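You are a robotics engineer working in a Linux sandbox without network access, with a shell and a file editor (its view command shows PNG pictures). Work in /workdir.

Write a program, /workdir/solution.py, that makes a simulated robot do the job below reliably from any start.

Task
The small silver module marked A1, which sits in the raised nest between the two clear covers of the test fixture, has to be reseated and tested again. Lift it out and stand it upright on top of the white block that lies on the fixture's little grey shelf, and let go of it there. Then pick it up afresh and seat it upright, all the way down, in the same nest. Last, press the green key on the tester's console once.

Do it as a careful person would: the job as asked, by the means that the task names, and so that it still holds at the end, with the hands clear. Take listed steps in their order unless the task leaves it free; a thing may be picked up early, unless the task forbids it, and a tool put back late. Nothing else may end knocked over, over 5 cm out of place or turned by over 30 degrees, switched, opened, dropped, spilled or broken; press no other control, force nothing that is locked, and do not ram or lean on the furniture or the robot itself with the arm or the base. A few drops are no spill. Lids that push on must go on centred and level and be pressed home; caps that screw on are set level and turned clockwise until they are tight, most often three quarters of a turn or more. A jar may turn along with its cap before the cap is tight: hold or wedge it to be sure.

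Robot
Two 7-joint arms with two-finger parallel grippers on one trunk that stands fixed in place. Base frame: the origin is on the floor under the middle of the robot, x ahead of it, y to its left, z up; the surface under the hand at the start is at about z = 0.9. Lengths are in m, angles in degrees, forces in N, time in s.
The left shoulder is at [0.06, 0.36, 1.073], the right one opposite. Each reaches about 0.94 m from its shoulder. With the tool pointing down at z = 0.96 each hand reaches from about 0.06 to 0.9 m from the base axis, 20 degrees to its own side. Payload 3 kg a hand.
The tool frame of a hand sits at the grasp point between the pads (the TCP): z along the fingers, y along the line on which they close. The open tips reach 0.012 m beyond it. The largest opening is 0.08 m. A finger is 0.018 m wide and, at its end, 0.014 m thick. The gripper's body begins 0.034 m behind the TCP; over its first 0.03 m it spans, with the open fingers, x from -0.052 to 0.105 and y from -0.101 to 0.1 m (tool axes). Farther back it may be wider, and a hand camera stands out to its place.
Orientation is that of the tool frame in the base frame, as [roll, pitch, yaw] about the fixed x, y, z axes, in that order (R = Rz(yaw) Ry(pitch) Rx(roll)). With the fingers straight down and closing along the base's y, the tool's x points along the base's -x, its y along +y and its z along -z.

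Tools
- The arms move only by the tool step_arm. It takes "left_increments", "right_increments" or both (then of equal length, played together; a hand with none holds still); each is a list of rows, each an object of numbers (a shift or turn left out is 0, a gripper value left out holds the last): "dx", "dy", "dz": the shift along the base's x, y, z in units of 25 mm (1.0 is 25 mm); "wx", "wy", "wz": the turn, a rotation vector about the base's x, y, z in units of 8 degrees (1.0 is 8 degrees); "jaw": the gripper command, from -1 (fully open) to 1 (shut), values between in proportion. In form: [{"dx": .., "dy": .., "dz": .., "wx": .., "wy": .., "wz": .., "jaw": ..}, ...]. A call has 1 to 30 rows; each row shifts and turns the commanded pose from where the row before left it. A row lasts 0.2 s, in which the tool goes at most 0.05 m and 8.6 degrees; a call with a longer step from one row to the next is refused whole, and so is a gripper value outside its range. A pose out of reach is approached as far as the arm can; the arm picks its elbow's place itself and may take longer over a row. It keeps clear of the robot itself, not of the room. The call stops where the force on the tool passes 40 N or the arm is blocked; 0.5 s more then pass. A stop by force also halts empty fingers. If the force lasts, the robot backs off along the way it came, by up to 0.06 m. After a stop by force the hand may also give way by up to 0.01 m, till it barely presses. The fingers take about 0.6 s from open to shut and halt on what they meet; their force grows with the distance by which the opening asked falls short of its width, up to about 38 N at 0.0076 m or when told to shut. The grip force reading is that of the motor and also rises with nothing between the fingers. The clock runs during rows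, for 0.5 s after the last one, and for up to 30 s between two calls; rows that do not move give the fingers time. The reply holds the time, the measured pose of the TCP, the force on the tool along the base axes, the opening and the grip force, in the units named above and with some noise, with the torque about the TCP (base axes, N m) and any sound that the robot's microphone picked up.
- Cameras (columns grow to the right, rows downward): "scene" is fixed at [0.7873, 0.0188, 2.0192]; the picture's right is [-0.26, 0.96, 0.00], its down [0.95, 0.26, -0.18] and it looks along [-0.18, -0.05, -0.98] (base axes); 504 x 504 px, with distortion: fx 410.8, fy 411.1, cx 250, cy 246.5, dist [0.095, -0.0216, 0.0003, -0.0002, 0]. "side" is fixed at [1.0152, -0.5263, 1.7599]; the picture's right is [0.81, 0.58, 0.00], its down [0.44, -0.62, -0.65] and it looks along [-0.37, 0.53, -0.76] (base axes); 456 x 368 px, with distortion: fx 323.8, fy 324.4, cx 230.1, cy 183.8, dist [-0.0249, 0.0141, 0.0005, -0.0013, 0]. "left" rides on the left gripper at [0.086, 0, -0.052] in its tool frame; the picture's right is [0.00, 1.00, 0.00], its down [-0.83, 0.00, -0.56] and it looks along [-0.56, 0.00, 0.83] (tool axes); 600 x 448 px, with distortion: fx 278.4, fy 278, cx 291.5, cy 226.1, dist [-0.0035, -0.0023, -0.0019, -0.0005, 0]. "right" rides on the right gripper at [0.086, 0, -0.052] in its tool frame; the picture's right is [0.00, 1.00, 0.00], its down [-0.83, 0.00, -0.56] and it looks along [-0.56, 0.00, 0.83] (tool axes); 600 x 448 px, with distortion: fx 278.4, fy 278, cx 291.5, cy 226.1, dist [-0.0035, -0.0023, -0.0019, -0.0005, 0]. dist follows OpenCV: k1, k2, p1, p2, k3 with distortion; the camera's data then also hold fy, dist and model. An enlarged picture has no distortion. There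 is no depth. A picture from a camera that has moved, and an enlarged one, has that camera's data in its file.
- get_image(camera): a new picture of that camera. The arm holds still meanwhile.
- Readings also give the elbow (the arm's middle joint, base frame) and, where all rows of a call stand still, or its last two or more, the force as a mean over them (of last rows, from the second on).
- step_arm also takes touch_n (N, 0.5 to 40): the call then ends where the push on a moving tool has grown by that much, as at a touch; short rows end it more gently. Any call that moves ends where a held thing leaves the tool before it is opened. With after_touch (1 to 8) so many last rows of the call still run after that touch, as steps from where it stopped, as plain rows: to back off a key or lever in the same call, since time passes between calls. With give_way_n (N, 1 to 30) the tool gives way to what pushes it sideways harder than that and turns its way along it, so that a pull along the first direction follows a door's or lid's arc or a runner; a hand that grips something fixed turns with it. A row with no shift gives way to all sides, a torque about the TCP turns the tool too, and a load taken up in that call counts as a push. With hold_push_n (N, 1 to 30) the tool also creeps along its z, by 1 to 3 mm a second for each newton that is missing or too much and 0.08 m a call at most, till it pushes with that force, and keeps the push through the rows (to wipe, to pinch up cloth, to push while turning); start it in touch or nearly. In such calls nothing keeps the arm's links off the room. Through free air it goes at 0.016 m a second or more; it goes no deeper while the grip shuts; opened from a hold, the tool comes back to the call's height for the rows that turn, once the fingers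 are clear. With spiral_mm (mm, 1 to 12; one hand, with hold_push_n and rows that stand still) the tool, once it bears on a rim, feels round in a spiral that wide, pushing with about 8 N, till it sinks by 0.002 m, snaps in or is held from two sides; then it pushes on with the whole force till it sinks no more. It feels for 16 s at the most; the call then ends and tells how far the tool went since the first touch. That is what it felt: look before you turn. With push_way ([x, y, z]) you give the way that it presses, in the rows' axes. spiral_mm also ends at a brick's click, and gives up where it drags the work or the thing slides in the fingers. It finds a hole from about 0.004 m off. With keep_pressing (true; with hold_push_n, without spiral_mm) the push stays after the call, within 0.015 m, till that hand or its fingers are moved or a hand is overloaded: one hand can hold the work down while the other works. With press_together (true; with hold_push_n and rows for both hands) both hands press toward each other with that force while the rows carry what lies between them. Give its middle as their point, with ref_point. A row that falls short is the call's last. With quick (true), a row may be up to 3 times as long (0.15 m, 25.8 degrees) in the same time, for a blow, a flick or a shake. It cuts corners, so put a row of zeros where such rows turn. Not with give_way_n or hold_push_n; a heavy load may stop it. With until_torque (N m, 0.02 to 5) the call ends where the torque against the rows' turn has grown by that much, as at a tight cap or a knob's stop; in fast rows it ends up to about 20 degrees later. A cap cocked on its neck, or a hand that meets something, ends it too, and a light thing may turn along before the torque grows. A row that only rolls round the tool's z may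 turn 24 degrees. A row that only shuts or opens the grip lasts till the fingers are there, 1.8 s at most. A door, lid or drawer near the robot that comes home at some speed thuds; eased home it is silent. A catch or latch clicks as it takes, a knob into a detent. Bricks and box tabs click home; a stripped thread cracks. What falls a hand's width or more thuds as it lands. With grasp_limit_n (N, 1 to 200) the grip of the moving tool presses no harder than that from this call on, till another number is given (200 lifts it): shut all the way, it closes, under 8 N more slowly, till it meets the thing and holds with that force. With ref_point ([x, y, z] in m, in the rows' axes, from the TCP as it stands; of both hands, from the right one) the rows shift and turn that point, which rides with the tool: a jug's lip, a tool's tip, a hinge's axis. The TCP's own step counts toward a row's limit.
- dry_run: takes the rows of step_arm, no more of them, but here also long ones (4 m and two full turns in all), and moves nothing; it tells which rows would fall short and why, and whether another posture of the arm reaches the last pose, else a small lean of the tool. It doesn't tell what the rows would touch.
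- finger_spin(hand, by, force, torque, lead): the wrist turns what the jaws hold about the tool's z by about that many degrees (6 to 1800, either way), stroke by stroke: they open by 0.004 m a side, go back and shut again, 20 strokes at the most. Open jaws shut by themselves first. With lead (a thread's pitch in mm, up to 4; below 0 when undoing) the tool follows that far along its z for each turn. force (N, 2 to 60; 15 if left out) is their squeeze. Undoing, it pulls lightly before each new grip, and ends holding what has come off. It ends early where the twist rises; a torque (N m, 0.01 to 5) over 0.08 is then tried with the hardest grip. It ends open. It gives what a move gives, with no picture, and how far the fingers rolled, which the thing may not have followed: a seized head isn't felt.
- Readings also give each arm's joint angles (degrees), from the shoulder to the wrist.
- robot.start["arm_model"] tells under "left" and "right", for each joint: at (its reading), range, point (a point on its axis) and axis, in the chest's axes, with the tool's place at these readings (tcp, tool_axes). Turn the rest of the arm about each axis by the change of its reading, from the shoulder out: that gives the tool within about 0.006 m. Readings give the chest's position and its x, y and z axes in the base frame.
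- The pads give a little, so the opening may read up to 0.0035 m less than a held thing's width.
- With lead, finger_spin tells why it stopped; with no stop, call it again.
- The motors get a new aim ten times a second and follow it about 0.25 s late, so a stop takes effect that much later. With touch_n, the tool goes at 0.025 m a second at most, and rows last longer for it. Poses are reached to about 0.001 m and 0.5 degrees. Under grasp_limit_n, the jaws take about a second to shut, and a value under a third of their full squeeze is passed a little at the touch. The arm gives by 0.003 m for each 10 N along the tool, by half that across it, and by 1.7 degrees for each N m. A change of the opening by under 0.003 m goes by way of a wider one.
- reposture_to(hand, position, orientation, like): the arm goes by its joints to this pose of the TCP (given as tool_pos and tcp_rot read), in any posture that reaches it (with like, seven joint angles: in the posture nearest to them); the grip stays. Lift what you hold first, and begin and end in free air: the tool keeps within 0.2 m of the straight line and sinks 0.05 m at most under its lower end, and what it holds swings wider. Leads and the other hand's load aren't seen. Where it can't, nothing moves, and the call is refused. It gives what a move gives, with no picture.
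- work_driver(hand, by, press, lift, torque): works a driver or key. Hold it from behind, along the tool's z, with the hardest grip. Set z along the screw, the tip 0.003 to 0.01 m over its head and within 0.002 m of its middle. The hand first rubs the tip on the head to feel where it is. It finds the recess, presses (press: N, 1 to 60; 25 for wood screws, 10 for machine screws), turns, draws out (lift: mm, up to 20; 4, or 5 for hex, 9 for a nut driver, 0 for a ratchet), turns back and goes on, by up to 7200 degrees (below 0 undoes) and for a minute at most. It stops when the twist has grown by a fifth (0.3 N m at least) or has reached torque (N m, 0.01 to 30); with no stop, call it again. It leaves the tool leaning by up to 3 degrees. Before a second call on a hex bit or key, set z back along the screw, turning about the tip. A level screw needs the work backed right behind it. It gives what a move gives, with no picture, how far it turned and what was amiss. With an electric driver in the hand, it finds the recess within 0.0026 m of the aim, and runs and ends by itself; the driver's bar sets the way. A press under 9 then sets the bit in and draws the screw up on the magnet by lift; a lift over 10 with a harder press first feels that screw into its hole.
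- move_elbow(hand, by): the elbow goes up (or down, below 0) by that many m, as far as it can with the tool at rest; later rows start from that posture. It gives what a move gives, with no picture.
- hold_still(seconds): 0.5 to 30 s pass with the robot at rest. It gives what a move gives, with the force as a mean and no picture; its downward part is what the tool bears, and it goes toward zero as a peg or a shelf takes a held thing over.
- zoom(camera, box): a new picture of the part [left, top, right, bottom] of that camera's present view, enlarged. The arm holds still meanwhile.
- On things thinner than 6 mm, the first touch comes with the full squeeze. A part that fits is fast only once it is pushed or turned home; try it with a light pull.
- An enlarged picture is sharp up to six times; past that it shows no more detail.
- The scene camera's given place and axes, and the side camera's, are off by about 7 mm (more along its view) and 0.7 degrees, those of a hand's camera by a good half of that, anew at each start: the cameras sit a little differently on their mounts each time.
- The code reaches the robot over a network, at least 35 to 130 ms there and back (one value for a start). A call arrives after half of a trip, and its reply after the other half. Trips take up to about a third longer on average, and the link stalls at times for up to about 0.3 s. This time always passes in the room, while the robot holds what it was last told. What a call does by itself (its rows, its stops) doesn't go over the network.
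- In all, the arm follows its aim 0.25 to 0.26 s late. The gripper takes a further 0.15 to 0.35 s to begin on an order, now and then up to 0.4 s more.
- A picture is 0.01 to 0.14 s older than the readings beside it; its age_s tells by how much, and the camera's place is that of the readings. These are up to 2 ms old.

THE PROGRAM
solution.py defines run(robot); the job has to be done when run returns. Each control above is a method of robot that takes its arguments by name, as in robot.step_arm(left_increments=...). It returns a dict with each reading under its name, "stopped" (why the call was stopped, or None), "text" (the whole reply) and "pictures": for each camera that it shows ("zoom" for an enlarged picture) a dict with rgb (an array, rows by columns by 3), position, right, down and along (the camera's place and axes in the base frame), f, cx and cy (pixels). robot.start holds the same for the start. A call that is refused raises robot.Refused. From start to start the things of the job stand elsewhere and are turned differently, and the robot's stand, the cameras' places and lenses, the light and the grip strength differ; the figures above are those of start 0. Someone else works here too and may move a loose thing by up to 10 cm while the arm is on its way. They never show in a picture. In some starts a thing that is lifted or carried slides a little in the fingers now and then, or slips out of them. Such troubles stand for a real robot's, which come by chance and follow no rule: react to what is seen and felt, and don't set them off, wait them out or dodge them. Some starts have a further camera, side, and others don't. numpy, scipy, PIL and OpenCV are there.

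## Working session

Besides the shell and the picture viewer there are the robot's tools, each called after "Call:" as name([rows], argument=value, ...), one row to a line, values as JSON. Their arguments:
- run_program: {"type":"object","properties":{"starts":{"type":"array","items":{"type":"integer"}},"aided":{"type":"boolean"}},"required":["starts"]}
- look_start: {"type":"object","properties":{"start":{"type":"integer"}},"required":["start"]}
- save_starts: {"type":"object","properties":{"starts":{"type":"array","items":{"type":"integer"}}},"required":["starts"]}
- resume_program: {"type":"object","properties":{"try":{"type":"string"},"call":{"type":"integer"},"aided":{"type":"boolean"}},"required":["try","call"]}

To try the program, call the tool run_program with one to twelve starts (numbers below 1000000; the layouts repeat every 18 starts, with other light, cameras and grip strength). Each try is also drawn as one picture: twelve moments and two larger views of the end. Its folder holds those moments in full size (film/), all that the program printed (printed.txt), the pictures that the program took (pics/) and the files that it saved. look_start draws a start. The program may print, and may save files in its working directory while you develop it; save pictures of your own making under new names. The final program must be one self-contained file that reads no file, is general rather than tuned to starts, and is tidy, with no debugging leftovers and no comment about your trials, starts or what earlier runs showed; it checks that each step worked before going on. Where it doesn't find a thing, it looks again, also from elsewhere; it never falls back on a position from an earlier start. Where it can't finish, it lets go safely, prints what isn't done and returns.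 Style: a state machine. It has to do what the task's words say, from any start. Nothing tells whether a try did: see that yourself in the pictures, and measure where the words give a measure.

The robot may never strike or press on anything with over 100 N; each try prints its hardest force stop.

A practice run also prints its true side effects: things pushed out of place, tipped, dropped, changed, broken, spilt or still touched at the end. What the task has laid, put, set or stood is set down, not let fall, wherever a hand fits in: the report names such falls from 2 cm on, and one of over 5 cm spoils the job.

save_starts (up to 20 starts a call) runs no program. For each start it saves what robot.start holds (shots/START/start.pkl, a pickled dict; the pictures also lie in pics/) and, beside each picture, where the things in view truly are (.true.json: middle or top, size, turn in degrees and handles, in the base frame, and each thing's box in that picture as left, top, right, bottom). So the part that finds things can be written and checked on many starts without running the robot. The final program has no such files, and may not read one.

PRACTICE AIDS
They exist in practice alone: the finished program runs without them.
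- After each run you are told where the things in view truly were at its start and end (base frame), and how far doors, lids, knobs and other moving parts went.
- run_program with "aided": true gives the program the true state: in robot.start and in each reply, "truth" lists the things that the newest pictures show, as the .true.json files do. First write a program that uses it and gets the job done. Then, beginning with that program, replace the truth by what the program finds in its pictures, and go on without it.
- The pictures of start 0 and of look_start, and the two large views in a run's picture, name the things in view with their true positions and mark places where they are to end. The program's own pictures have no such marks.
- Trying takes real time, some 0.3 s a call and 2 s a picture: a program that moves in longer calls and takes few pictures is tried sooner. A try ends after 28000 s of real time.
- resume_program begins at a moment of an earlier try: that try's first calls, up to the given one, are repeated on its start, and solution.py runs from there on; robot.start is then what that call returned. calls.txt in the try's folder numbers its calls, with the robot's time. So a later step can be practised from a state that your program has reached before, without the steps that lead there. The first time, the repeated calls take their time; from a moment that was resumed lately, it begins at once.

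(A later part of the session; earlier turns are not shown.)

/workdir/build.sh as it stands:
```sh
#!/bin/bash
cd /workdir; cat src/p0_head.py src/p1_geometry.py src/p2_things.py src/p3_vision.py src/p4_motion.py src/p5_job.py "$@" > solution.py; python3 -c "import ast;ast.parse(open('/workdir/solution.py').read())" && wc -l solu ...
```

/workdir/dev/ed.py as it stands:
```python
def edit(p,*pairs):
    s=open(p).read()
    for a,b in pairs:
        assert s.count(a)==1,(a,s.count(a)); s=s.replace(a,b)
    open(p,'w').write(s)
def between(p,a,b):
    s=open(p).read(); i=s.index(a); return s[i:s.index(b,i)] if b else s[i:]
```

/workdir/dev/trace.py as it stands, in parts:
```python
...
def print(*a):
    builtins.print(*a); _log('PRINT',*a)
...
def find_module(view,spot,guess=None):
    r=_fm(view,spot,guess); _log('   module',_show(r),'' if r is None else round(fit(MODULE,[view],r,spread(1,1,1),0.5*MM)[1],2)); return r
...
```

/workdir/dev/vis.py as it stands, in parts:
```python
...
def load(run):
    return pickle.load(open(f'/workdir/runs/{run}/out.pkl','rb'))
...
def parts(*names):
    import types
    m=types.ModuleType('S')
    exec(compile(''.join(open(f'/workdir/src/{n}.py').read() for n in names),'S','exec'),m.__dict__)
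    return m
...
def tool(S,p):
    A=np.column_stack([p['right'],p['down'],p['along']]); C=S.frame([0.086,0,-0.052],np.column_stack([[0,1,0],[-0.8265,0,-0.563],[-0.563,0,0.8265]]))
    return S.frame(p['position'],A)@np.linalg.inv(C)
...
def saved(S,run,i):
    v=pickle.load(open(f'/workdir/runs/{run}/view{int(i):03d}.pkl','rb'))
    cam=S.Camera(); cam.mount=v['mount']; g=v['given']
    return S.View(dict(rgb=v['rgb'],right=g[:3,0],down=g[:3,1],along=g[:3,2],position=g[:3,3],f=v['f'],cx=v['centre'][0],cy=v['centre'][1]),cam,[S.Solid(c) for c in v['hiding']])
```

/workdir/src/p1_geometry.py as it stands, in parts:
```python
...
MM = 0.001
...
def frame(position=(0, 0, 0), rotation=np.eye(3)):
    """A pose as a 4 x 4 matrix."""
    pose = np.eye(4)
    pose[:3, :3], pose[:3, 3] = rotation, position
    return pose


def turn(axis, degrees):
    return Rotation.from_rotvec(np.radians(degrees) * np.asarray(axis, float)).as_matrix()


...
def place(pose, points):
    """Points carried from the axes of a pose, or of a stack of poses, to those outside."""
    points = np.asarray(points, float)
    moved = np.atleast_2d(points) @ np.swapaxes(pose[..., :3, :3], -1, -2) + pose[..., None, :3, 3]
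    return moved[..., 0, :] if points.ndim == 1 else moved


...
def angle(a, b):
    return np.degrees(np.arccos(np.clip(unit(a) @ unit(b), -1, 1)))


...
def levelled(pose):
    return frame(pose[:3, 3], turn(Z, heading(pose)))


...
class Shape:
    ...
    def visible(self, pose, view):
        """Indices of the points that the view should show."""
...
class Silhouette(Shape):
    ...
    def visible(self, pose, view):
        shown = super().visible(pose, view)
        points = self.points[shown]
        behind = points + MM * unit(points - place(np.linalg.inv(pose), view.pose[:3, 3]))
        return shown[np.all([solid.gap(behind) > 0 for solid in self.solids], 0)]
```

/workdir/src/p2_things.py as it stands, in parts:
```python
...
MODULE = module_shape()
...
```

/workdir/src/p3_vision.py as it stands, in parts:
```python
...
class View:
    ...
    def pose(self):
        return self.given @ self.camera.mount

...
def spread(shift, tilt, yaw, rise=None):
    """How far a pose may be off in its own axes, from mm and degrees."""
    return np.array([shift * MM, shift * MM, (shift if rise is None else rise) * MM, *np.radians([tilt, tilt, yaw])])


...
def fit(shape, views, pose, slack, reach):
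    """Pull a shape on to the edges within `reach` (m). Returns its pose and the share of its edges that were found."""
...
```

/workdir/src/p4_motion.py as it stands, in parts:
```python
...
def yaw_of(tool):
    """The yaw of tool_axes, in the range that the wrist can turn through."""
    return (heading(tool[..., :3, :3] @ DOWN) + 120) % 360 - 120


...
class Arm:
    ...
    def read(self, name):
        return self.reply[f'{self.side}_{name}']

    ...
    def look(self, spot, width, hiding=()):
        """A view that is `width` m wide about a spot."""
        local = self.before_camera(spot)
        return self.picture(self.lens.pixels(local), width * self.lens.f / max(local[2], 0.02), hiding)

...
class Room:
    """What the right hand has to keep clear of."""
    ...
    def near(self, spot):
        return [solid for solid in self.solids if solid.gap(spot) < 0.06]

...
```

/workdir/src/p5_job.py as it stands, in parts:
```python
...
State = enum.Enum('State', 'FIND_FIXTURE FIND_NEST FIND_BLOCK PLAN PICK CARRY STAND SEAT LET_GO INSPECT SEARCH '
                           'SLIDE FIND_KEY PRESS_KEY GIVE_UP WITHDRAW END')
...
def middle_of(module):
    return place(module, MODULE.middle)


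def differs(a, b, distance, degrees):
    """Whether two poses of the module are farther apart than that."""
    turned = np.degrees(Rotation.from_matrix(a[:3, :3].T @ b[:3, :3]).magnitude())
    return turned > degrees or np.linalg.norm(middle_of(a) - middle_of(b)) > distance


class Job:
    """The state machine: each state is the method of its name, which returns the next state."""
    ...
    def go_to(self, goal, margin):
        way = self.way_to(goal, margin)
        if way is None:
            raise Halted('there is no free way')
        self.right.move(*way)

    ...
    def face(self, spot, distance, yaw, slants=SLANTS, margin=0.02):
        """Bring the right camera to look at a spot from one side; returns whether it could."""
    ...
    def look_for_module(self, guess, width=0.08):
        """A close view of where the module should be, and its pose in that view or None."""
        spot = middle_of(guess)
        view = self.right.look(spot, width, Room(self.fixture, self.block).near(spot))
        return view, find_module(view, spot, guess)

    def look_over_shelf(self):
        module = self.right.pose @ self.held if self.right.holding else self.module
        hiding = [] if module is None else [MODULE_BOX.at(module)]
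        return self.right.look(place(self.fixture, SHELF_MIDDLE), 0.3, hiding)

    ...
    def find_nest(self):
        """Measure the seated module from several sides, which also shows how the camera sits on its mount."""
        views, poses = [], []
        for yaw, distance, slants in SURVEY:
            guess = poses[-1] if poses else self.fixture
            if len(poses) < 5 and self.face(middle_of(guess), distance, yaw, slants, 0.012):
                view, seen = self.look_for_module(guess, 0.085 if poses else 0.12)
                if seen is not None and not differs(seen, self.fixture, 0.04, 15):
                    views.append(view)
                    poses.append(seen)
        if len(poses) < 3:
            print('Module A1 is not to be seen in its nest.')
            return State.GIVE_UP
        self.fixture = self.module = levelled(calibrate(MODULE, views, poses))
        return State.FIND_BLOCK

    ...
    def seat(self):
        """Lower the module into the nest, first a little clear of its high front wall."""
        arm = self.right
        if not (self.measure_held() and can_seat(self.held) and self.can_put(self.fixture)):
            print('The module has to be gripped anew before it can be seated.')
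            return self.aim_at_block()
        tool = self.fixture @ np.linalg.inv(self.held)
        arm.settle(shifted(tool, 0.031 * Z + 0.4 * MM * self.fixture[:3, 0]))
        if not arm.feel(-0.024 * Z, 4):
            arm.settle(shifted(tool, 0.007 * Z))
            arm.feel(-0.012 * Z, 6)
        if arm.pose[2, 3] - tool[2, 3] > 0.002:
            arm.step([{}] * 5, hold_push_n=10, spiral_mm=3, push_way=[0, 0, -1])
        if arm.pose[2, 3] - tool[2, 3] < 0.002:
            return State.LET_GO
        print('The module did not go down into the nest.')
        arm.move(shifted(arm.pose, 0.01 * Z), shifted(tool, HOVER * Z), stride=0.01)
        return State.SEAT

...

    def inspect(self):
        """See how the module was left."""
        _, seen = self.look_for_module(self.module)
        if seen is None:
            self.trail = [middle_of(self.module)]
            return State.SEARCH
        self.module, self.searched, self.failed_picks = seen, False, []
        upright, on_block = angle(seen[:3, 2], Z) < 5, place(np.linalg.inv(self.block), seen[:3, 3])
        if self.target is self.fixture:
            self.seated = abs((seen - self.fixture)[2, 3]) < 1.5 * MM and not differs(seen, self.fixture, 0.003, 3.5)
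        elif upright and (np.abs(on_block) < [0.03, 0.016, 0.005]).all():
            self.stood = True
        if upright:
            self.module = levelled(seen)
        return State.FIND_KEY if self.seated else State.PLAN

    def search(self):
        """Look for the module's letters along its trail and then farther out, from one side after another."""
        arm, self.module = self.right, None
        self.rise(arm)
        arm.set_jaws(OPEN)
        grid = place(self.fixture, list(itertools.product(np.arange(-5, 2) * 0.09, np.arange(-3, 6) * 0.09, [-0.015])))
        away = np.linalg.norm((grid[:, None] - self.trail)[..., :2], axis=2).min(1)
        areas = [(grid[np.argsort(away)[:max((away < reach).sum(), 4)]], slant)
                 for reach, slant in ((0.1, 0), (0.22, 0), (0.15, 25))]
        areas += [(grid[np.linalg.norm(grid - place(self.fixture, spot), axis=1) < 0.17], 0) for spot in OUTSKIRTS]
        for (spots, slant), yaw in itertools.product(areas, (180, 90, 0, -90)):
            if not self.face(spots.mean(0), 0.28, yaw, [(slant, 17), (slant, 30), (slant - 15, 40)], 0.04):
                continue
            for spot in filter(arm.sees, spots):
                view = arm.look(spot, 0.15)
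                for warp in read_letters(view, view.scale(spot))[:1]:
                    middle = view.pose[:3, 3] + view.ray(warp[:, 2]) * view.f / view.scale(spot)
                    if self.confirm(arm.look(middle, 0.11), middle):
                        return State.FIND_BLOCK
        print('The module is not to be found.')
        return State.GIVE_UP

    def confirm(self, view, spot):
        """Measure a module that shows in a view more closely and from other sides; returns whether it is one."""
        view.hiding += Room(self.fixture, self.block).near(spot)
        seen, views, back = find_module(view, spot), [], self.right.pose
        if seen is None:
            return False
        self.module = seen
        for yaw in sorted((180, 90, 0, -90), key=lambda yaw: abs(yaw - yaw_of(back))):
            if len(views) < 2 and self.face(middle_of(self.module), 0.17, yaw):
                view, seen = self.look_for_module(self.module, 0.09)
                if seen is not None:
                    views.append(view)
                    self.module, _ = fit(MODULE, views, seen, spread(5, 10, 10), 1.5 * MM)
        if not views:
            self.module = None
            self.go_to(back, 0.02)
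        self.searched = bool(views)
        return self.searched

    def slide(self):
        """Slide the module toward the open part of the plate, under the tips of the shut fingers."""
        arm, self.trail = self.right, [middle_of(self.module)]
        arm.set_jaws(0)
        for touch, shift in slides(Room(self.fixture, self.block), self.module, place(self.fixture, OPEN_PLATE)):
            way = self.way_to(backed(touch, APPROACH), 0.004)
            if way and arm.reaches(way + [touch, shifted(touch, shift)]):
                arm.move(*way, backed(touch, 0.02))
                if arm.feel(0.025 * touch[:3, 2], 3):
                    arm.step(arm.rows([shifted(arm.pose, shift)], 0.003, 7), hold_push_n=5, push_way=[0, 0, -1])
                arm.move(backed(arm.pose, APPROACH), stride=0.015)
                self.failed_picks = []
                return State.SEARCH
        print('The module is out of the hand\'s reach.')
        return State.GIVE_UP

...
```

View /tmp/v.png

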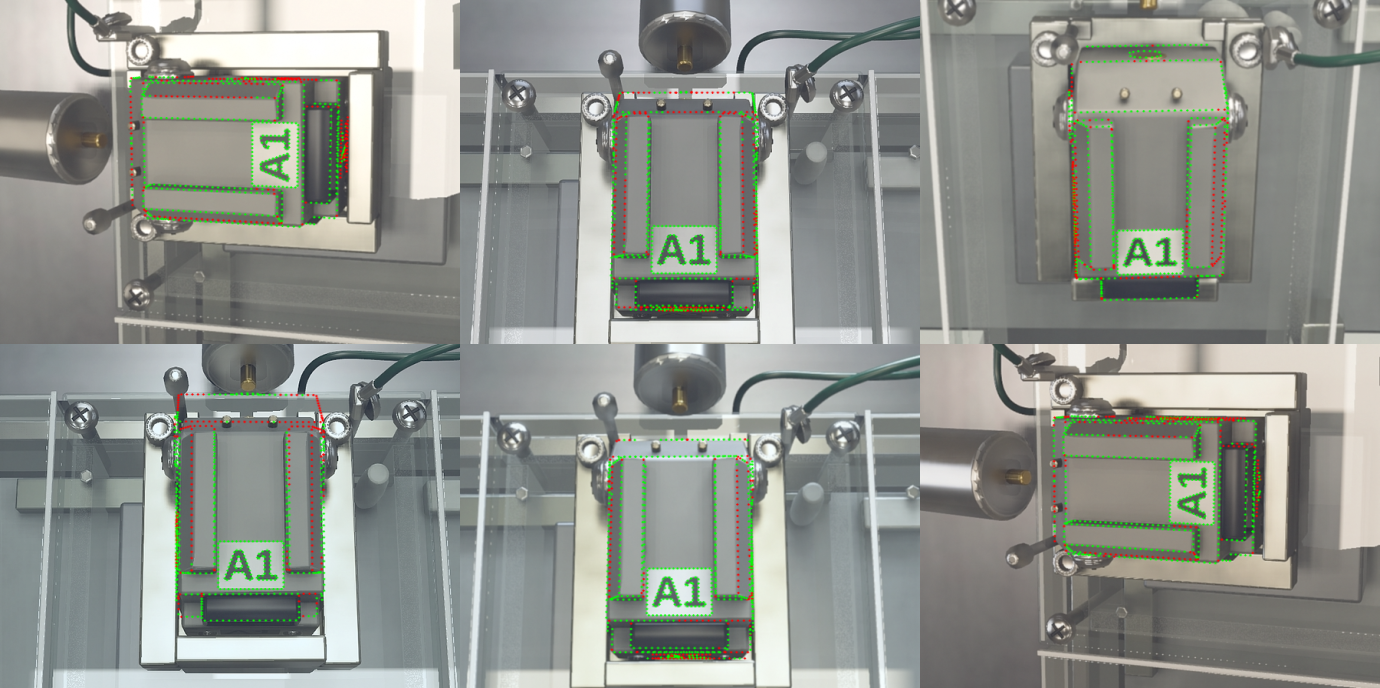

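```bash
cd /workdir && cat > dev/t27.py <<'E'
import sys; sys.path.insert(0,'/workdir/dev')
from vis import *
import re,glob,os,collections
num=lambda l:[float(x) for x in re.findall(r'-?\d+\.?\d*(?:e[-+]\d+)?',l)]
for d in sorted(glob.glob('runs/02[23]_*')):
    L=open(f'{d}/log.txt').read().split('\n'); st=None; o=[]
    for l in L:
        if l.startswith('> '): st=l.split()[1]
        if l.startswith('   module') and 'None' not in l and st=='find_nest': n=num(l); o.append('%5.1f %5.1f'%(n[3],n[4]))
        if l.startswith('< find_nest'): n=num(l.split('s ',1)[1]); r=n[:3]+n[5:6]
    print(os.path.basename(d)[9:].rjust(4),' |'.join(o),r)
E
python3 dev/t27.py
```

```text
 100   0.0  -0.1 |  0.1   0.4 | -0.0  -0.0 |  1.4   0.9 |  1.5   0.5 [847.6, -328.9, 947.5, -0.1]
 101  -0.2   0.1 |  0.2  -0.2 |  0.3  -0.2 | -1.7  -3.2 | -0.5  -0.2 [897.6, -329.4, 947.3, -0.2]
 102  -0.1  -0.2 | -0.1  -0.7 |  0.1   0.2 |  0.0  -4.3 | -1.1   0.0 [897.9, -329.7, 948.1, -0.0]
 103  -0.2   0.5 | -0.0  -0.9 | -0.2  -1.9 | -0.0  -0.1 | -0.5  -0.6 [847.8, -329.7, 946.8, -0.6]
 104  -0.6   0.6 | -0.1  -0.3 |  0.3  -0.2 |  1.9  -0.1 |  2.3  -1.4 [847.6, -329.9, 947.2, 0.1]
 105  -0.6   0.2 |  0.4   0.2 |  0.0   0.3 |  1.1   0.7 |  1.1  -0.5 [847.5, -328.9, 947.0, 0.2]
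 106  -0.0  -0.4 |  0.9   0.1 |  0.2   0.3 | -0.8   0.7 | -2.3  -2.6 [897.8, -329.7, 947.0, -0.4]
 107  -0.4  -0.6 |  0.5  -0.3 |  1.2  -0.4 |  1.6   1.7 |  1.7   0.6 [848.1, -279.0, 947.4, -0.5]
 108  -0.7   0.2 |  0.1   0.2 |  0.1  -0.3 |  0.1  -0.1 |  0.2  -0.7 [847.4, -329.2, 947.4, 0.1]
2109  -0.3  -0.2 |  0.1  -0.5 |  0.2  -0.8 | -1.0  -0.0 | -1.0   0.5 [847.6, -329.5, 947.0, -0.1]
2110  -0.1  -0.3 |  0.5  -0.2 |  0.5  -0.2 |  0.1   0.1 |  0.1   0.4 [848.2, -329.4, 947.4, -0.3]
2111  -0.9  -0.6 |  0.2  -1.2 |  0.1  -1.1 |  0.1  -0.1 |  0.3  -0.7 [897.8, -329.6, 947.3, -0.4]
2112  -0.0   0.2 | -0.1  -1.0 | -0.2  -0.4 | -0.5  -3.3 | -1.4   0.2 [848.1, -329.9, 947.5, -0.3]
2113  -0.3  -0.1 | -0.1  -1.4 |  0.2  -0.7 |  0.2  -0.1 |  1.5  -0.1 [847.7, -328.8, 947.5, -0.9]
2114   0.1  -0.1 |  0.1  -0.5 |  0.1  -0.5 |  0.6  -0.7 |  0.0   0.0 [848.2, -329.1, 947.2, -0.3]
2115  -0.1  -0.3 |  0.7  -1.1 |  0.9  -0.7 |  0.4   0.0 | -1.2  -0.7 [847.5, -329.2, 947.2, -0.9]
2116   0.1  -0.4 |  0.2  -0.9 |  1.0  -0.5 | -0.6  -0.1 |  0.4   0.0 [848.0, -329.0, 946.8, -0.3]
2117  -0.4  -0.4 |  0.3  -0.6 | -0.0  -0.8 |  0.3   0.1 |  1.8   0.5 [897.5, -328.9, 947.3, -0.2]
2118  -0.8   0.4 |  0.1  -0.6 |  0.2   0.1 |  0.1  -0.1 |  0.0  -1.1 [897.6, -329.2, 947.4, -0.1]
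2119  -0.4  -0.0 |  0.0  -0.2 | -0.1  -0.5 |  1.7   0.7 |  2.4   0.6 [847.3, -328.9, 947.8, -0.2]
2120  -0.4   0.4 | -0.1   0.1 | -0.1  -0.4 |  1.8 -12.4 |  0.6   0.3 [848.0, -329.1, 947.9, 0.1]
```

```bash
cd /workdir && cat > dev/t28.py <<'E'
import sys,time; sys.path.insert(0,'/workdir/dev')
from vis import *
import re,glob,os,collections
S=parts('p0_head','p1_geometry','p2_things','p3_vision'); MM=S.MM
num=lambda l:[float(x) for x in re.findall(r'-?\d+\.?\d*(?:e[-+]\d+)?',l)]
def fitted(view,poses,reach):
    results=[S.fit(S.MODULE,[view],pose,S.spread(8,15,15),reach) for pose in poses]
    return sorted(((p,s,(s-0.4)*len(S.MODULE.visible(p,view))) for p,s in results),key=lambda r:-r[2])
TOP=S.frame([-.005,0,.023])
def rock(view,pose,deg,reach):
    return fitted(view,[pose]+[pose@TOP@S.frame(rotation=S.turn(a,d))@np.linalg.inv(TOP) for a in (S.X,S.Y) for d in (-deg,deg)],reach)[0]
res=collections.defaultdict(list)
for d in sorted(glob.glob('runs/02[23]_*'))[int(sys.argv[1])::2]:
    L=open(f'{d}/log.txt').read().split('\n'); st=None; cnt=collections.Counter(); run=os.path.basename(d)
    if any('slipped' in l for l in L): continue
    for l in L:
        if l.startswith('> '): st=l.split()[1]
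        if l.startswith('   picture'): k=int(l.split()[1])
        if l.startswith('   module') and 'None' not in l and st in('find_nest','inspect','seat'):
            cnt[st]+=1; n=num(l); v=saved(S,run,k)
            p=S.frame(np.array(n[:3])/1000,S.Rotation.from_euler('xyz',n[3:6],degrees=True).as_matrix())
            out=[(p,n[-1])]
            a=rock(v,p,5,1.5*MM); out.append(a[:2])
            b=rock(v,a[0],2.5,1*MM); out.append(b[:2])
            c=fitted(v,[a[0]],0.8*MM)[0]; out.append(c[:2])
            res[st,cnt[st]].append([(S.angle(q[:3,2],S.Z),s) for q,s in out])
pickle.dump(dict(res),open(f'/tmp/r{sys.argv[1]}.pkl','wb'))
E
time (python3 dev/t28.py 0 & python3 dev/t28.py 1; wait); python3 - <<'E'
import pickle,numpy as np
a,b=[pickle.load(open(f'/tmp/r{i}.pkl','rb')) for i in (0,1)]
for k in a:
    r=np.array(a[k]+b[k]); print(k,'tilt mean',r[...,0].mean(0).round(2),'max',r[...,0].max(0).round(1),'share min',r[...,1].min(0).round(2))
E
```

```text
('find_nest', 1) tilt mean [0.46 0.6  0.57 0.53] max [1.1 2.3 1.3 1.3] share min [0.77 0.79 0.79 0.77]
('find_nest', 2) tilt mean [0.65 0.71 0.64 0.65] max [1.3 1.3 1.7 1.3] share min [0.74 0.75 0.75 0.75]
('find_nest', 3) tilt mean [0.67 0.74 0.79 0.55] max [1.9 2.4 3.2 1.6] share min [0.68 0.71 0.72 0.71]
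('find_nest', 4) tilt mean [2.02 2.32 2.42 2.25] max [12.5  8.2  8.1  8.1] share min [0.7  0.7  0.69 0.69]
('find_nest', 5) tilt mean [1.31 1.57 1.38 1.43] max [3.5 3.6 3.  3.1] share min [0.75 0.76 0.76 0.76]
('inspect', 1) tilt mean [0.72 0.73 0.99 0.73] max [1.2 1.3 2.8 1.2] share min [0.76 0.76 0.76 0.76]
('seat', 1) tilt mean [1.1  1.31 1.19 1.08] max [5.5 5.5 5.5 5.5] share min [0.74 0.75 0.74 0.74]
('inspect', 2) tilt mean [1.1  1.9  1.47 1.66] max [2.3 4.3 3.  4.3] share min [0.7  0.71 0.72 0.7 ]
real	0m59.260s
user	1m43.238s
sys	0m0.427s
```

```bash
cd /workdir && cp -r src src_023 && python3 - <<'E'
import sys; sys.path.insert(0,'dev')
from ed import *
p='src/p5_job.py'
edit(p,
("                if seen is not None and not differs(seen, self.fixture, 0.04, 15):",
 "                if seen is not None and angle(seen[:3, 2], Z) < 4 and not differs(seen, self.fixture, 0.04, 15):"),
("""        if arm.pose[2, 3] - tool[2, 3] < 0.002:
            return State.LET_GO""","""        if arm.pose[2, 3] - tool[2, 3] < 0.0025:
            return State.LET_GO"""),
(between(p,'    def inspect(self):','    def search(self):'),'''    def inspect(self):
        """See how the module was left, from other sides too if it seems amiss."""
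        is_placed = self.is_seated if self.target is self.fixture else self.is_stood
        _, seen = self.look_for_module(self.module)
        if seen is not None:
            self.module = seen
            if not is_placed():
                self.look_round_module()
        elif not self.look_round_module():
            self.trail = [middle_of(self.module)]
            return State.SEARCH
        self.searched, self.failed_picks = False, []
        self.stood, self.seated = self.stood or self.is_stood(), self.target is self.fixture and self.is_seated()
        if angle(self.module[:3, 2], Z) < 5:
            self.module = levelled(self.module)
        return State.FIND_KEY if self.seated else State.PLAN

'''),
(between(p,'    def confirm(self, view, spot):','    def slide(self):'),''),
('''    def look_over_shelf(self):''','''    def look_round_module(self):
        """Measure the lying module from two sides; returns whether it showed."""
        views = []
        for yaw in sorted((180, 90, 0, -90), key=lambda yaw: abs(yaw - yaw_of(self.right.pose))):
            if len(views) < 2 and self.face(middle_of(self.module), 0.17, yaw):
                view, seen = self.look_for_module(self.module, 0.09)
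                if seen is not None:
                    views.append(view)
                    self.module, _ = fit(MODULE, views, seen, spread(5, 10, 10), 1.5 * MM)
        return bool(views)

    def confirm_module(self, spot):
        """Whether the module shows at a spot, both from here and from nearer by."""
        back = self.right.pose
        self.module = find_module(self.right.look(spot, 0.11, Room(self.fixture, self.block).near(spot)), spot)
        if self.module is not None and not self.look_round_module():
            self.module = None
            self.go_to(back, 0.02)
        return self.module is not None

    def is_stood(self):
        on_block = place(np.linalg.inv(self.block), self.module[:3, 3])
        return angle(self.module[:3, 2], Z) < 5 and (np.abs(on_block) < [0.03, 0.016, 0.005]).all()

    def is_seated(self):
        return abs((self.module - self.fixture)[2, 3]) < 2 * MM and not differs(self.module, self.fixture, 0.0035, 4)

    def look_over_shelf(self):'''),
('''                    if self.confirm(arm.look(middle, 0.11), middle):
                        return State.FIND_BLOCK''','''                    if self.confirm_module(middle):
                        self.searched = True
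                        return State.FIND_BLOCK'''))
E
cat dev/drop.py; cat > dev/doubt.py <<'E'


# ---- development only: spoil the first view of each inspection
_insp=Job.inspect
def _insp2(self):
    first=[True]; real=self.look_for_module
    def spoiled(guess,width=0.08):
        view,seen=real(guess,width)
        if first:
            first.clear()
            return view,(None if (self.target is self.fixture)==(self.home[0,3]>0.45) else seen@frame([0,0,.002],turn(Y,7)))
        return view,seen
    self.look_for_module=spoiled
    try: return _insp(self)
    finally: del self.look_for_module
Job.inspect=_insp2
E
./build.sh dev/trace.py dev/doubt.py; awk 'length>120{print FILENAME": "FNR": "length}' src/*.py
```

```text
# ---- development only: let the module go somewhere on a carry
_rng=np.random.default_rng(int(_time.time()*1000)%100000)
_D=dict(left=4,n=0,armed=False)
_carry=Job.carry
def _carry2(self):
    _D['n']+=1; _D['armed']=_D['left']>0 and _rng.uniform()<0.75
    try: return _carry(self)
    finally: _D['armed']=False
Job.carry=_carry2
_step3=Arm.step
def _step4(self,rows,**k):
    if _D['armed'] and self.holding:
        _D['armed']=False; _D['left']-=1; i=max(0,int(_rng.uniform(0,0.95)*(len(rows)-2))-1)
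        rows=[dict(r) for r in rows]+[{},{},{}]; rows[i]['jaw']=1-2*(self.read('opening')+0.006)/0.08; rows[i+4]['jaw']=1.0
        _log('PRINT forced drop in carry',_D['n'],'row',i,'of',len(rows)-5)
        _step3(self,rows,**k); self.holding=False; raise Dropped
    return _step3(self,rows,**k)
Arm.step=_step4
1385 solution.py
```

Call:
run_program(starts=[2120,2118,105,2113])

```text
start 2120: the program ran to its end; ended at 150 s after 88 calls; force stops 0; side effects: none; picture: runs/024_start2120/film.png
truly, at the start (base frame, m): small silver module middle [0.848, -0.329, 0.96], turned 90.0 degrees; white setting block middle [0.649, -0.18, 0.964], turned 90.0 degrees; green test key middle [0.792, 0.315, 0.963], slid to -0.0 (shut 0.0, open 0.004); blue program key middle [0.792, 0.263, 0.963], slid to -0.0 (shut 0.0, open 0.004); yellow insulation key middle [0.792, 0.211, 0.963], slid to -0.0 (shut 0.0, open 0.004); small silver module middle [0.605, 0.249, 0.918], turned 89.0 degrees; small silver module middle [0.665, 0.249, 0.918], turned 90.0 degrees; small silver module middle [0.605, 0.194, 0.918], turned 87.0 degrees; small silver module middle [0.665, 0.194, 0.918], turned 88.0 degrees; white reset key middle [0.792, 0.159, 0.963], slid to -0.0 (shut 0.0, open 0.004); small silver module middle [0.605, 0.304, 0.918], turned 91.0 degrees; small silver module middle [0.665, 0.304, 0.918], turned 92.0 degrees; red emergency stop middle [0.797, 0.094, 0.986], slid to 0.0 (shut 0.0, open 0.008); black module tray middle [0.635, 0.277, 0.906], turned 90.0 degrees; small silver module middle [0.605, 0.359, 0.918], turned 93.0 degrees; test voltage dial middle [0.858, 0.236, 0.965], turned to 45.0 degrees (shut 0.0, open 90.0)
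truly, at the end (base frame, m): small silver module middle [0.847, -0.33, 0.96], turned 90.0 degrees; white setting block middle [0.649, -0.18, 0.964], turned 90.0 degrees; green test key middle [0.792, 0.315, 0.963], slid to -0.0 (shut 0.0, open 0.004); small silver module middle [0.605, 0.359, 0.918], turned 93.0 degrees; small silver module middle [0.605, 0.304, 0.918], turned 91.0 degrees; small silver module middle [0.605, 0.249, 0.918], turned 89.0 degrees; small silver module middle [0.665, 0.304, 0.918], turned 92.0 degrees; green circuit board middle [0.606, 0.458, 0.91], turned 93.0 degrees; black module tray middle [0.635, 0.277, 0.906], turned 90.0 degrees; small silver module middle [0.665, 0.249, 0.918], turned 90.0 degrees; small silver module middle [0.605, 0.194, 0.918], turned 87.0 degrees; blue program key middle [0.792, 0.263, 0.963], slid to -0.0 (shut 0.0, open 0.004); green circuit board middle [0.606, 0.532, 0.91], turned 94.0 degrees; small silver module middle [0.665, 0.194, 0.918], turned 88.0 degrees; blue board tray middle [0.635, 0.532, 0.904], turned 90.0 degrees; green circuit board middle [0.664, 0.532, 0.91], turned 91.0 degrees
truly, parts that move: green test key slides from 0 (shut) to 4 (open) mm: -0 at the start, -0 to 4 on the way, -0 at the end; blue program key slides from 0 (shut) to 4 (open) mm: -0 at the start, -0 to -0 on the way, -0 at the end; yellow insulation key slides from 0 (shut) to 4 (open) mm: -0 at the start, -0 to -0 on the way, -0 at the end; white reset key slides from 0 (shut) to 4 (open) mm: -0 at the start, -0 to -0 on the way, -0 at the end; red emergency stop slides from 0 (shut) to 8 (open) mm: 0 at the start, 0 to 0 on the way, 0 at the end; test voltage dial turns from 0 (shut) to 90 (open) degrees: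 45 at the start, 45 to 45 on the way, 45 at the end; insulation test cover turns from 0 (shut) to 100 (open) degrees: -0 at the start, -0 to -0 on the way, -0 at the end; programming cover turns from 0 (shut) to 100 (open) degrees: -0 at the start, -0 to -0 on the way, -0 at the end
The module is reseated and the green key pressed.

start 2118: the program ran to its end; ended at 143 s after 85 calls; force stops 0; side effects: none; picture: runs/024_start2118/film.png
truly, at the start (base frame, m): small silver module middle [0.898, -0.329, 0.96], turned 90.0 degrees; white setting block middle [0.699, -0.179, 0.964], turned 90.0 degrees; green test key middle [0.842, 0.315, 0.963], slid to -0.0 (shut 0.0, open 0.004)
truly, at the end (base frame, m): small silver module middle [0.897, -0.33, 0.96], turned 90.0 degrees; white setting block middle [0.699, -0.179, 0.964], turned 90.0 degrees; green test key middle [0.842, 0.315, 0.963], slid to -0.0 (shut 0.0, open 0.004); small silver module middle [0.699, 0.383, 0.918], turned 93.0 degrees; small silver module middle [0.699, 0.328, 0.918], turned 91.0 degrees; small silver module middle [0.699, 0.273, 0.918], turned 89.0 degrees; small silver module middle [0.699, 0.218, 0.918], turned 87.0 degrees; green circuit board middle [0.7, 0.481, 0.91], turned 93.0 degrees; black module tray middle [0.729, 0.3, 0.906], turned 90.0 degrees; small silver module middle [0.759, 0.328, 0.918], turned 92.0 degrees; small silver module middle [0.759, 0.273, 0.918], turned 90.0 degrees; small silver module middle [0.759, 0.218, 0.918], turned 88.0 degrees; blue program key middle [0.842, 0.263, 0.963], slid to -0.0 (shut 0.0, open 0.004); green circuit board middle [0.7, 0.555, 0.91], turned 94.0 degrees; yellow insulation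 key middle [0.842, 0.211, 0.963], slid to -0.0 (shut 0.0, open 0.004); blue board tray middle [0.729, 0.555, 0.904], turned 90.0 degrees
truly, parts that move: green test key slides from 0 (shut) to 4 (open) mm: -0 at the start, -0 to 4 on the way, -0 at the end; blue program key slides from 0 (shut) to 4 (open) mm: -0 at the start, -0 to -0 on the way, -0 at the end; yellow insulation key slides from 0 (shut) to 4 (open) mm: -0 at the start, -0 to -0 on the way, -0 at the end; insulation test cover turns from 0 (shut) to 100 (open) degrees: -0 at the start, -0 to -0 on the way, -0 at the end; programming cover turns from 0 (shut) to 100 (open) degrees: -0 at the start, -0 to -0 on the way, -0 at the end; test probe slides from 0 (shut) to 12 (open) mm: -0 at the start, -0 to -0 on the way, -0 at the end; left clamp bar turns from -3 (shut) to 90 (open) degrees: -1.7 at the start, -1.7 to -1.7 on the way, -1.7 at the end; left clamp lever turns from 0 (shut) to 59 (open) degrees: -0 at the start, -0 to -0 on the way, -0 at the end
The module is reseated and the green key pressed.

start 105: the program ran to its end; ended at 257 s after 211 calls; force stops 0; side effects: none; picture: runs/024_start105/film.png
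truly, at the start (base frame, m): small silver module middle [0.848, -0.329, 0.96], turned 90.0 degrees; white setting block middle [0.649, -0.179, 0.964], turned 90.0 degrees; green test key middle [0.792, 0.315, 0.963], slid to -0.0 (shut 0.0, open 0.004); small silver module middle [0.605, 0.253, 0.918], turned 89.0 degrees; small silver module middle [0.605, 0.198, 0.918], turned 87.0 degrees; small silver module middle [0.605, 0.308, 0.918], turned 91.0 degrees; small silver module middle [0.665, 0.253, 0.918], turned 90.0 degrees; small silver module middle [0.605, 0.363, 0.918], turned 93.0 degrees; small silver module middle [0.665, 0.198, 0.918], turned 88.0 degrees; black module tray middle [0.635, 0.28, 0.906], turned 90.0 degrees; small silver module middle [0.665, 0.308, 0.918], turned 92.0 degrees; blue program key middle [0.792, 0.263, 0.963], slid to -0.0 (shut 0.0, open 0.004); yellow insulation key middle [0.792, 0.211, 0.963], slid to -0.0 (shut 0.0, open 0.004); white reset key middle [0.792, 0.159, 0.963], slid to -0.0 (shut 0.0, open 0.004); red emergency stop middle [0.797, 0.094, 0.986], slid to 0.0 (shut 0.0, open 0.008); green circuit board middle [0.606, 0.461, 0.91], turned 93.0 degrees
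truly, at the end (base frame, m): small silver module middle [0.649, -0.18, 0.987], turned 60.0 degrees; white setting block middle [0.649, -0.179, 0.964], turned 90.0 degrees; green test key middle [0.792, 0.315, 0.963], slid to -0.0 (shut 0.0, open 0.004); small silver module middle [0.605, 0.363, 0.918], turned 93.0 degrees; small silver module middle [0.605, 0.308, 0.918], turned 91.0 degrees; small silver module middle [0.605, 0.253, 0.918], turned 89.0 degrees; small silver module middle [0.665, 0.308, 0.918], turned 92.0 degrees; green circuit board middle [0.606, 0.461, 0.91], turned 93.0 degrees; black module tray middle [0.635, 0.28, 0.906], turned 90.0 degrees; small silver module middle [0.665, 0.253, 0.918], turned 90.0 degrees; small silver module middle [0.605, 0.198, 0.918], turned 87.0 degrees; blue program key middle [0.792, 0.263, 0.963], slid to -0.0 (shut 0.0, open 0.004); small silver module middle [0.665, 0.198, 0.918], turned 88.0 degrees; green circuit board middle [0.606, 0.535, 0.91], turned 94.0 degrees; blue board tray middle [0.635, 0.535, 0.904], turned 90.0 degrees; green circuit board middle [0.664, 0.535, 0.91], turned 91.0 degrees
truly, parts that move: green test key slides from 0 (shut) to 4 (open) mm: -0 at the start, -0 to -0 on the way, -0 at the end; blue program key slides from 0 (shut) to 4 (open) mm: -0 at the start, -0 to -0 on the way, -0 at the end; yellow insulation key slides from 0 (shut) to 4 (open) mm: -0 at the start, -0 to -0 on the way, -0 at the end; white reset key slides from 0 (shut) to 4 (open) mm: -0 at the start, -0 to -0 on the way, -0 at the end; red emergency stop slides from 0 (shut) to 8 (open) mm: 0 at the start, 0 to 0 on the way, 0 at the end; insulation test cover turns from 0 (shut) to 100 (open) degrees: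 -0 at the start, -0 to -0 on the way, -0 at the end; programming cover turns from 0 (shut) to 100 (open) degrees: -0 at the start, -0 to -0 on the way, -0 at the end; test probe slides from 0 (shut) to 12 (open) mm: -0 at the start, -0 to -0 on the way, -0 at the end
The module slipped out of the fingers.
INSPECT was cut short: the arm fell short
INSPECT was cut short: the arm fell short
INSPECT was cut short: the arm fell short
INSPECT was cut short: the arm fell short
INSPECT was cut short: the arm fell short
INSPECT was cut short: the arm fell short
INSPECT was cut short: the arm fell short
INSPECT was cut short: the arm fell short
INSPECT was cut short: the arm fell short
INSPECT was cut short: the arm fell short
INSPECT was cut short: the arm fell short
INSPECT was cut short: the arm fell short
INSPECT was cut short: the arm fell short
INSPECT was cut short: the arm fell short
INSPECT was cut short: the arm fell short
INSPECT was cut short: the arm fell short
INSPECT was cut short: the arm fell short
INSPECT was cut short: the arm fell short
INSPECT was cut short: the arm fell short
WITHDRAW was cut short: the arm fell short
Not done: seating the module, pressing the green key.

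start 2113: the program ran to its end; ended at 142 s after 88 calls; force stops 0; side effects: none; picture: runs/024_start2113/film.png
truly, at the start (base frame, m): small silver module middle [0.848, -0.329, 0.96], turned 90.0 degrees; white setting block middle [0.65, -0.193, 0.964], turned 77.0 degrees; green test key middle [0.792, 0.315, 0.963], slid to -0.0 (shut 0.0, open 0.004); small silver module middle [0.605, 0.299, 0.918], turned 91.0 degrees; small silver module middle [0.605, 0.244, 0.918], turned 89.0 degrees; small silver module middle [0.605, 0.354, 0.918], turned 93.0 degrees; small silver module middle [0.605, 0.189, 0.918], turned 87.0 degrees; right clamp lever middle [0.765, -0.08, 0.957], turned to -0.0 degrees (shut 0.0, open 59.0); black module tray middle [0.635, 0.271, 0.906], turned 90.0 degrees; small silver module middle [0.665, 0.299, 0.918], turned 92.0 degrees; small silver module middle [0.665, 0.244, 0.918], turned 90.0 degrees; small silver module middle [0.665, 0.189, 0.918], turned 88.0 degrees; insulation test cover middle [0.835, -0.226, 0.932], turned to -0.0 degrees (shut 0.0, open 100.0); right clamp bar middle [0.765, -0.104, 0.917], turned to -1.0 degrees (shut -3.0, open 90.0); green circuit board middle [0.606, 0.452, 0.91], turned 93.0 degrees; blue program key middle [0.792, 0.263, 0.963], slid to -0.0 (shut 0.0, open 0.004)
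truly, at the end (base frame, m): small silver module middle [0.847, -0.33, 0.96], turned 90.0 degrees; white setting block middle [0.65, -0.193, 0.964], turned 77.0 degrees; green test key middle [0.792, 0.315, 0.963], slid to -0.0 (shut 0.0, open 0.004); small silver module middle [0.605, 0.354, 0.918], turned 93.0 degrees; small silver module middle [0.605, 0.299, 0.918], turned 91.0 degrees; right clamp lever middle [0.765, -0.08, 0.957], turned to -0.0 degrees (shut 0.0, open 59.0); small silver module middle [0.605, 0.244, 0.918], turned 89.0 degrees; green circuit board middle [0.606, 0.452, 0.91], turned 93.0 degrees; small silver module middle [0.665, 0.299, 0.918], turned 92.0 degrees; black module tray middle [0.635, 0.271, 0.906], turned 90.0 degrees; small silver module middle [0.665, 0.244, 0.918], turned 90.0 degrees; insulation test cover middle [0.835, -0.226, 0.932], turned to -0.0 degrees (shut 0.0, open 100.0); small silver module middle [0.605, 0.189, 0.918], turned 87.0 degrees; right clamp bar middle [0.765, -0.104, 0.917], turned to -1.0 degrees (shut -3.0, open 90.0); green circuit board middle [0.606, 0.526, 0.91], turned 94.0 degrees; blue program key middle [0.792, 0.263, 0.963], slid to -0.0 (shut 0.0, open 0.004)
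truly, parts that move: green test key slides from 0 (shut) to 4 (open) mm: -0 at the start, -0 to 4 on the way, -0 at the end; right clamp lever turns from 0 (shut) to 59 (open) degrees: -0 at the start, -0 to -0 on the way, -0 at the end; insulation test cover turns from 0 (shut) to 100 (open) degrees: -0 at the start, -0 to -0 on the way, -0 at the end; right clamp bar turns from -3 (shut) to 90 (open) degrees: -1 at the start, -1 to -1 on the way, -1 at the end; blue program key slides from 0 (shut) to 4 (open) mm: -0 at the start, -0 to -0 on the way, -0 at the end; programming cover turns from 0 (shut) to 100 (open) degrees: -0 at the start, -0 to -0 on the way, -0 at the end; test probe slides from 0 (shut) to 12 (open) mm: -0 at the start, -0 to -0 on the way, -0 at the end; left clamp bar turns from -3 (shut) to 90 (open) degrees: -1.7 at the start, -1.7 to -1.7 on the way, -1.7 at the end
The module is reseated and the green key pressed.
```

```bash
cd /workdir && f=runs/024_start105/log.txt; n=$(grep -n "cut short" $f | head -1 | cut -d: -f1); sed -n "$((n-42)),$((n+16))p" $f | grep -v picture | sed -E 's/ F \[[^]]*\]//; s/   step right//' | cut -c1-170; python3 - <<'E'
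import pickle,glob
s=pickle.load(open(sorted(glob.glob('/workdir/shots/*/start.pkl'))[0],'rb'))
print([j['range'] for j in s['arm_model']['right']['joints']] if 'joints' in s['arm_model']['right'] else s['arm_model']['right'])
E
```

```text
   module [ 583.2 -327.2  912. ][ -69.6    0.4 -103.4] 0.83
< search FIND_BLOCK 16s [ 583.2 -327.6  912.3][ -68.9    0.4 -103.6]
> find_block t 104.6
 15  [ 644.1 -201.4 1085.5] [  0. -17. 180.] J [-40, 2, 57, 119, -10, 42, -157] op 0.08  
   search [ 649.  -179.   972.1][-0.2  0.1 90. ] 0.99
< find_block PLAN 6s [ 649.  -179.   972.1][ 0.  0. 90.]
> plan t 109.3
< plan PICK 2s cost 5.56 pick [  3.  11. 166.] open 0.06 esc [0. 0. 0.] put [ 50. -29. 240.] target [ 648.7 -178.9  972.6][  0.    0.  -30.1]
> pick t 109.3
 7  [ 604.8 -334.1  976.4] [  3.  10. 166.] J [-48, 18, 53, 116, -11, 63, -155] op 0.08  
 5  [ 604.8 -333.9  976.5] [  3.  10. 166.] J [-48, 18, 53, 116, -11, 63, -155] op 0.0603  
   module [ 582.8 -327.9  911.8][ -68.7   -0.4 -103.3] 0.84
 4  [ 599.7 -332.6  956.8] [  3.  10. 166.] J [-47, 19, 52, 118, -12, 60, -154] op 0.0603  
 16 {'touch_n': 6} [ 594.9 -332.1  930.3] [  3.  10. 166.] J [-46, 21, 50, 120, -14, 57, -153] op 0.0603  
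 5  [ 594.8 -332.   930.3] [  3.  11. 166.] J [-46, 21, 50, 120, -15, 57, -153] op 0.0393  
 5  [ 594.4 -331.5  950.6] [  3.  11. 166.] J [-47, 18, 51, 119, -12, 59, -154] op 0.0393  
< pick CARRY 11s 
> carry t 127.4
 18  [ 643.2 -187.7 1025.1] [  50.  -29. -120.] J [-71, 62, 81, 132, -47, 8, -208] op 0.0393  
< carry STAND 4s 
> stand t 131.7
   module [ 648.6 -176.5 1006.1][ -3.7   0.6 -30.4] 0.8
 4  [ 642.3 -191.  1001.9] [  53.  -31. -119.] J [-70, 69, 77, 131, -59, 6, -205] op 0.0393  
 11 {'touch_n': 4} [ 641.9 -191.5  991.4] [  53.  -31. -119.] J [-71, 76, 77, 129, -71, 11, -197] op 0.0393 stopped in row 8 (right hand): the force on the tool changed b
< stand LET_GO 7s [ 649.  -179.   972.1][ 0.  0. 90.] held [-9.4 -0.9 20.6][118.5   0.   91. ] at [ 648.1 -179.3  973.3][  0.2   0.1 -30.4]
> let_go t 136.7
 5  [ 641.9 -191.5  991.4] [  53.  -31. -119.] J [-71, 76, 77, 129, -71, 11, -198] op 0.0573  
 6  [ 615.1 -236.3 1020.2] [  53.  -31. -119.] J [-82, 79, 83, 136, -66, 17, -203] op 0.0573  
< let_go INSPECT 2s 
> inspect t 140.3
   module [ 648.1 -179.4  973.6][ -0.2   0.5 -30.5] 0.91
 11  [ 625.9 -172.6 1074.3] [  0. -17. -90.] J [-58, 60, 101, 116, -73, 77, -208] op 0.0573  
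   module [ 648.5 -179.8  973.4][  0.1   0.3 -30.2] 0.87
 16  [ 622.8 -172.6 1078.3] [ -0. -16. -88.] J [-54, 73, 107, 115, -82, 90, -208] op 0.0573  
 15  [ 622.1 -171.9 1079.9] [  0. -17. -87.] J [-53, 79, 109, 115, -86, 95, -208] op 0.0573  
PRINT INSPECT was cut short: the arm fell short
 5  [ 621.9 -172.  1089.5] [  0. -17. -87.] J [-50, 85, 113, 114, -91, 102, -208] op 0.0573  
 4  [ 624.  -173.  1109.8] [  0. -17. -88.] J [-46, 89, 118, 112, -93, 108, -208] op 0.0573  
 3  [ 624.  -172.9 1109.8] [  0. -17. -88.] J [-46, 89, 118, 112, -93, 108, -208] op 0.0573  
> inspect t 151.7
   module [ 648.5 -179.8  972.8][  0.2   0.5 -30.2] 0.86
 15  [ 624.  -172.9 1109.8] [  0. -17. -88.] J [-46, 89, 118, 112, -93, 108, -208] op 0.0573  
 15  [ 624.  -172.9 1109.8] [  0. -17. -88.] J [-46, 89, 118, 112, -93, 108, -208] op 0.0573  
PRINT INSPECT was cut short: the arm fell short
 5  [ 623.3 -173.1 1121. ] [  0. -17. -88.] J [-47, 86, 118, 111, -91, 107, -208] op 0.0573  
 4  [ 623.  -174.1 1138.8] [ -0. -16. -89.] J [-45, 86, 120, 109, -91, 110, -208] op 0.0573  
 3  [ 623.  -174.1 1138.8] [ -0. -16. -89.] J [-45, 86, 120, 109, -91, 110, -208] op 0.0573  
> inspect t 158.7
   module [ 648.5 -179.7  973. ][  0.3   0.5 -30.2] 0.85
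 15  [ 623.  -174.1 1138.8] [ -0. -16. -89.] J [-45, 86, 120, 109, -91, 110, -208] op 0.0573  
{'at': [13.69, -21.79, 8.05, 107.48, 2.99, 94.11, 21.36], 'range': [[-164.0, 164.0], [-99.0, 99.0], [-164.0, 164.0], [6.0, 174.0], [-164.0, 164.0], [-33.0, 179.0], [-209.0, 119.0]], 'point': [[0.06, -0.36, 0.0], [0.06, -0.36, 0.0], [-0.0539, -0.3878, 0.2934], [0.017, -0.3586, 0.3237], [0.3666, -0.2171, 0.4334], [0.3666, -0.2171, 0.4334], [0.4485, -0.185, 0.3264]], 'axis': [[0.0, 0.0, 1.0], [-0.2366, 0.9716, 0.0], [-0.3606, -0.0878, 0.9286], [-0.3606, 0.9313, -0.052], [0.9288, 0.3636, 0.0715], [-0.3646, 0.9312, 0.0], [-0.0002, 0.0, -1.0]], 'slides': [False, False, False, False, False, False, False], 'tcp': [0.4485, -0.185, 0.2264], 'tool_axes': [[-1.0, -0.0004, 0.0002], [-0.0004, 1.0, 0.0], [-0.0002, 0.0, -1.0]]}
```

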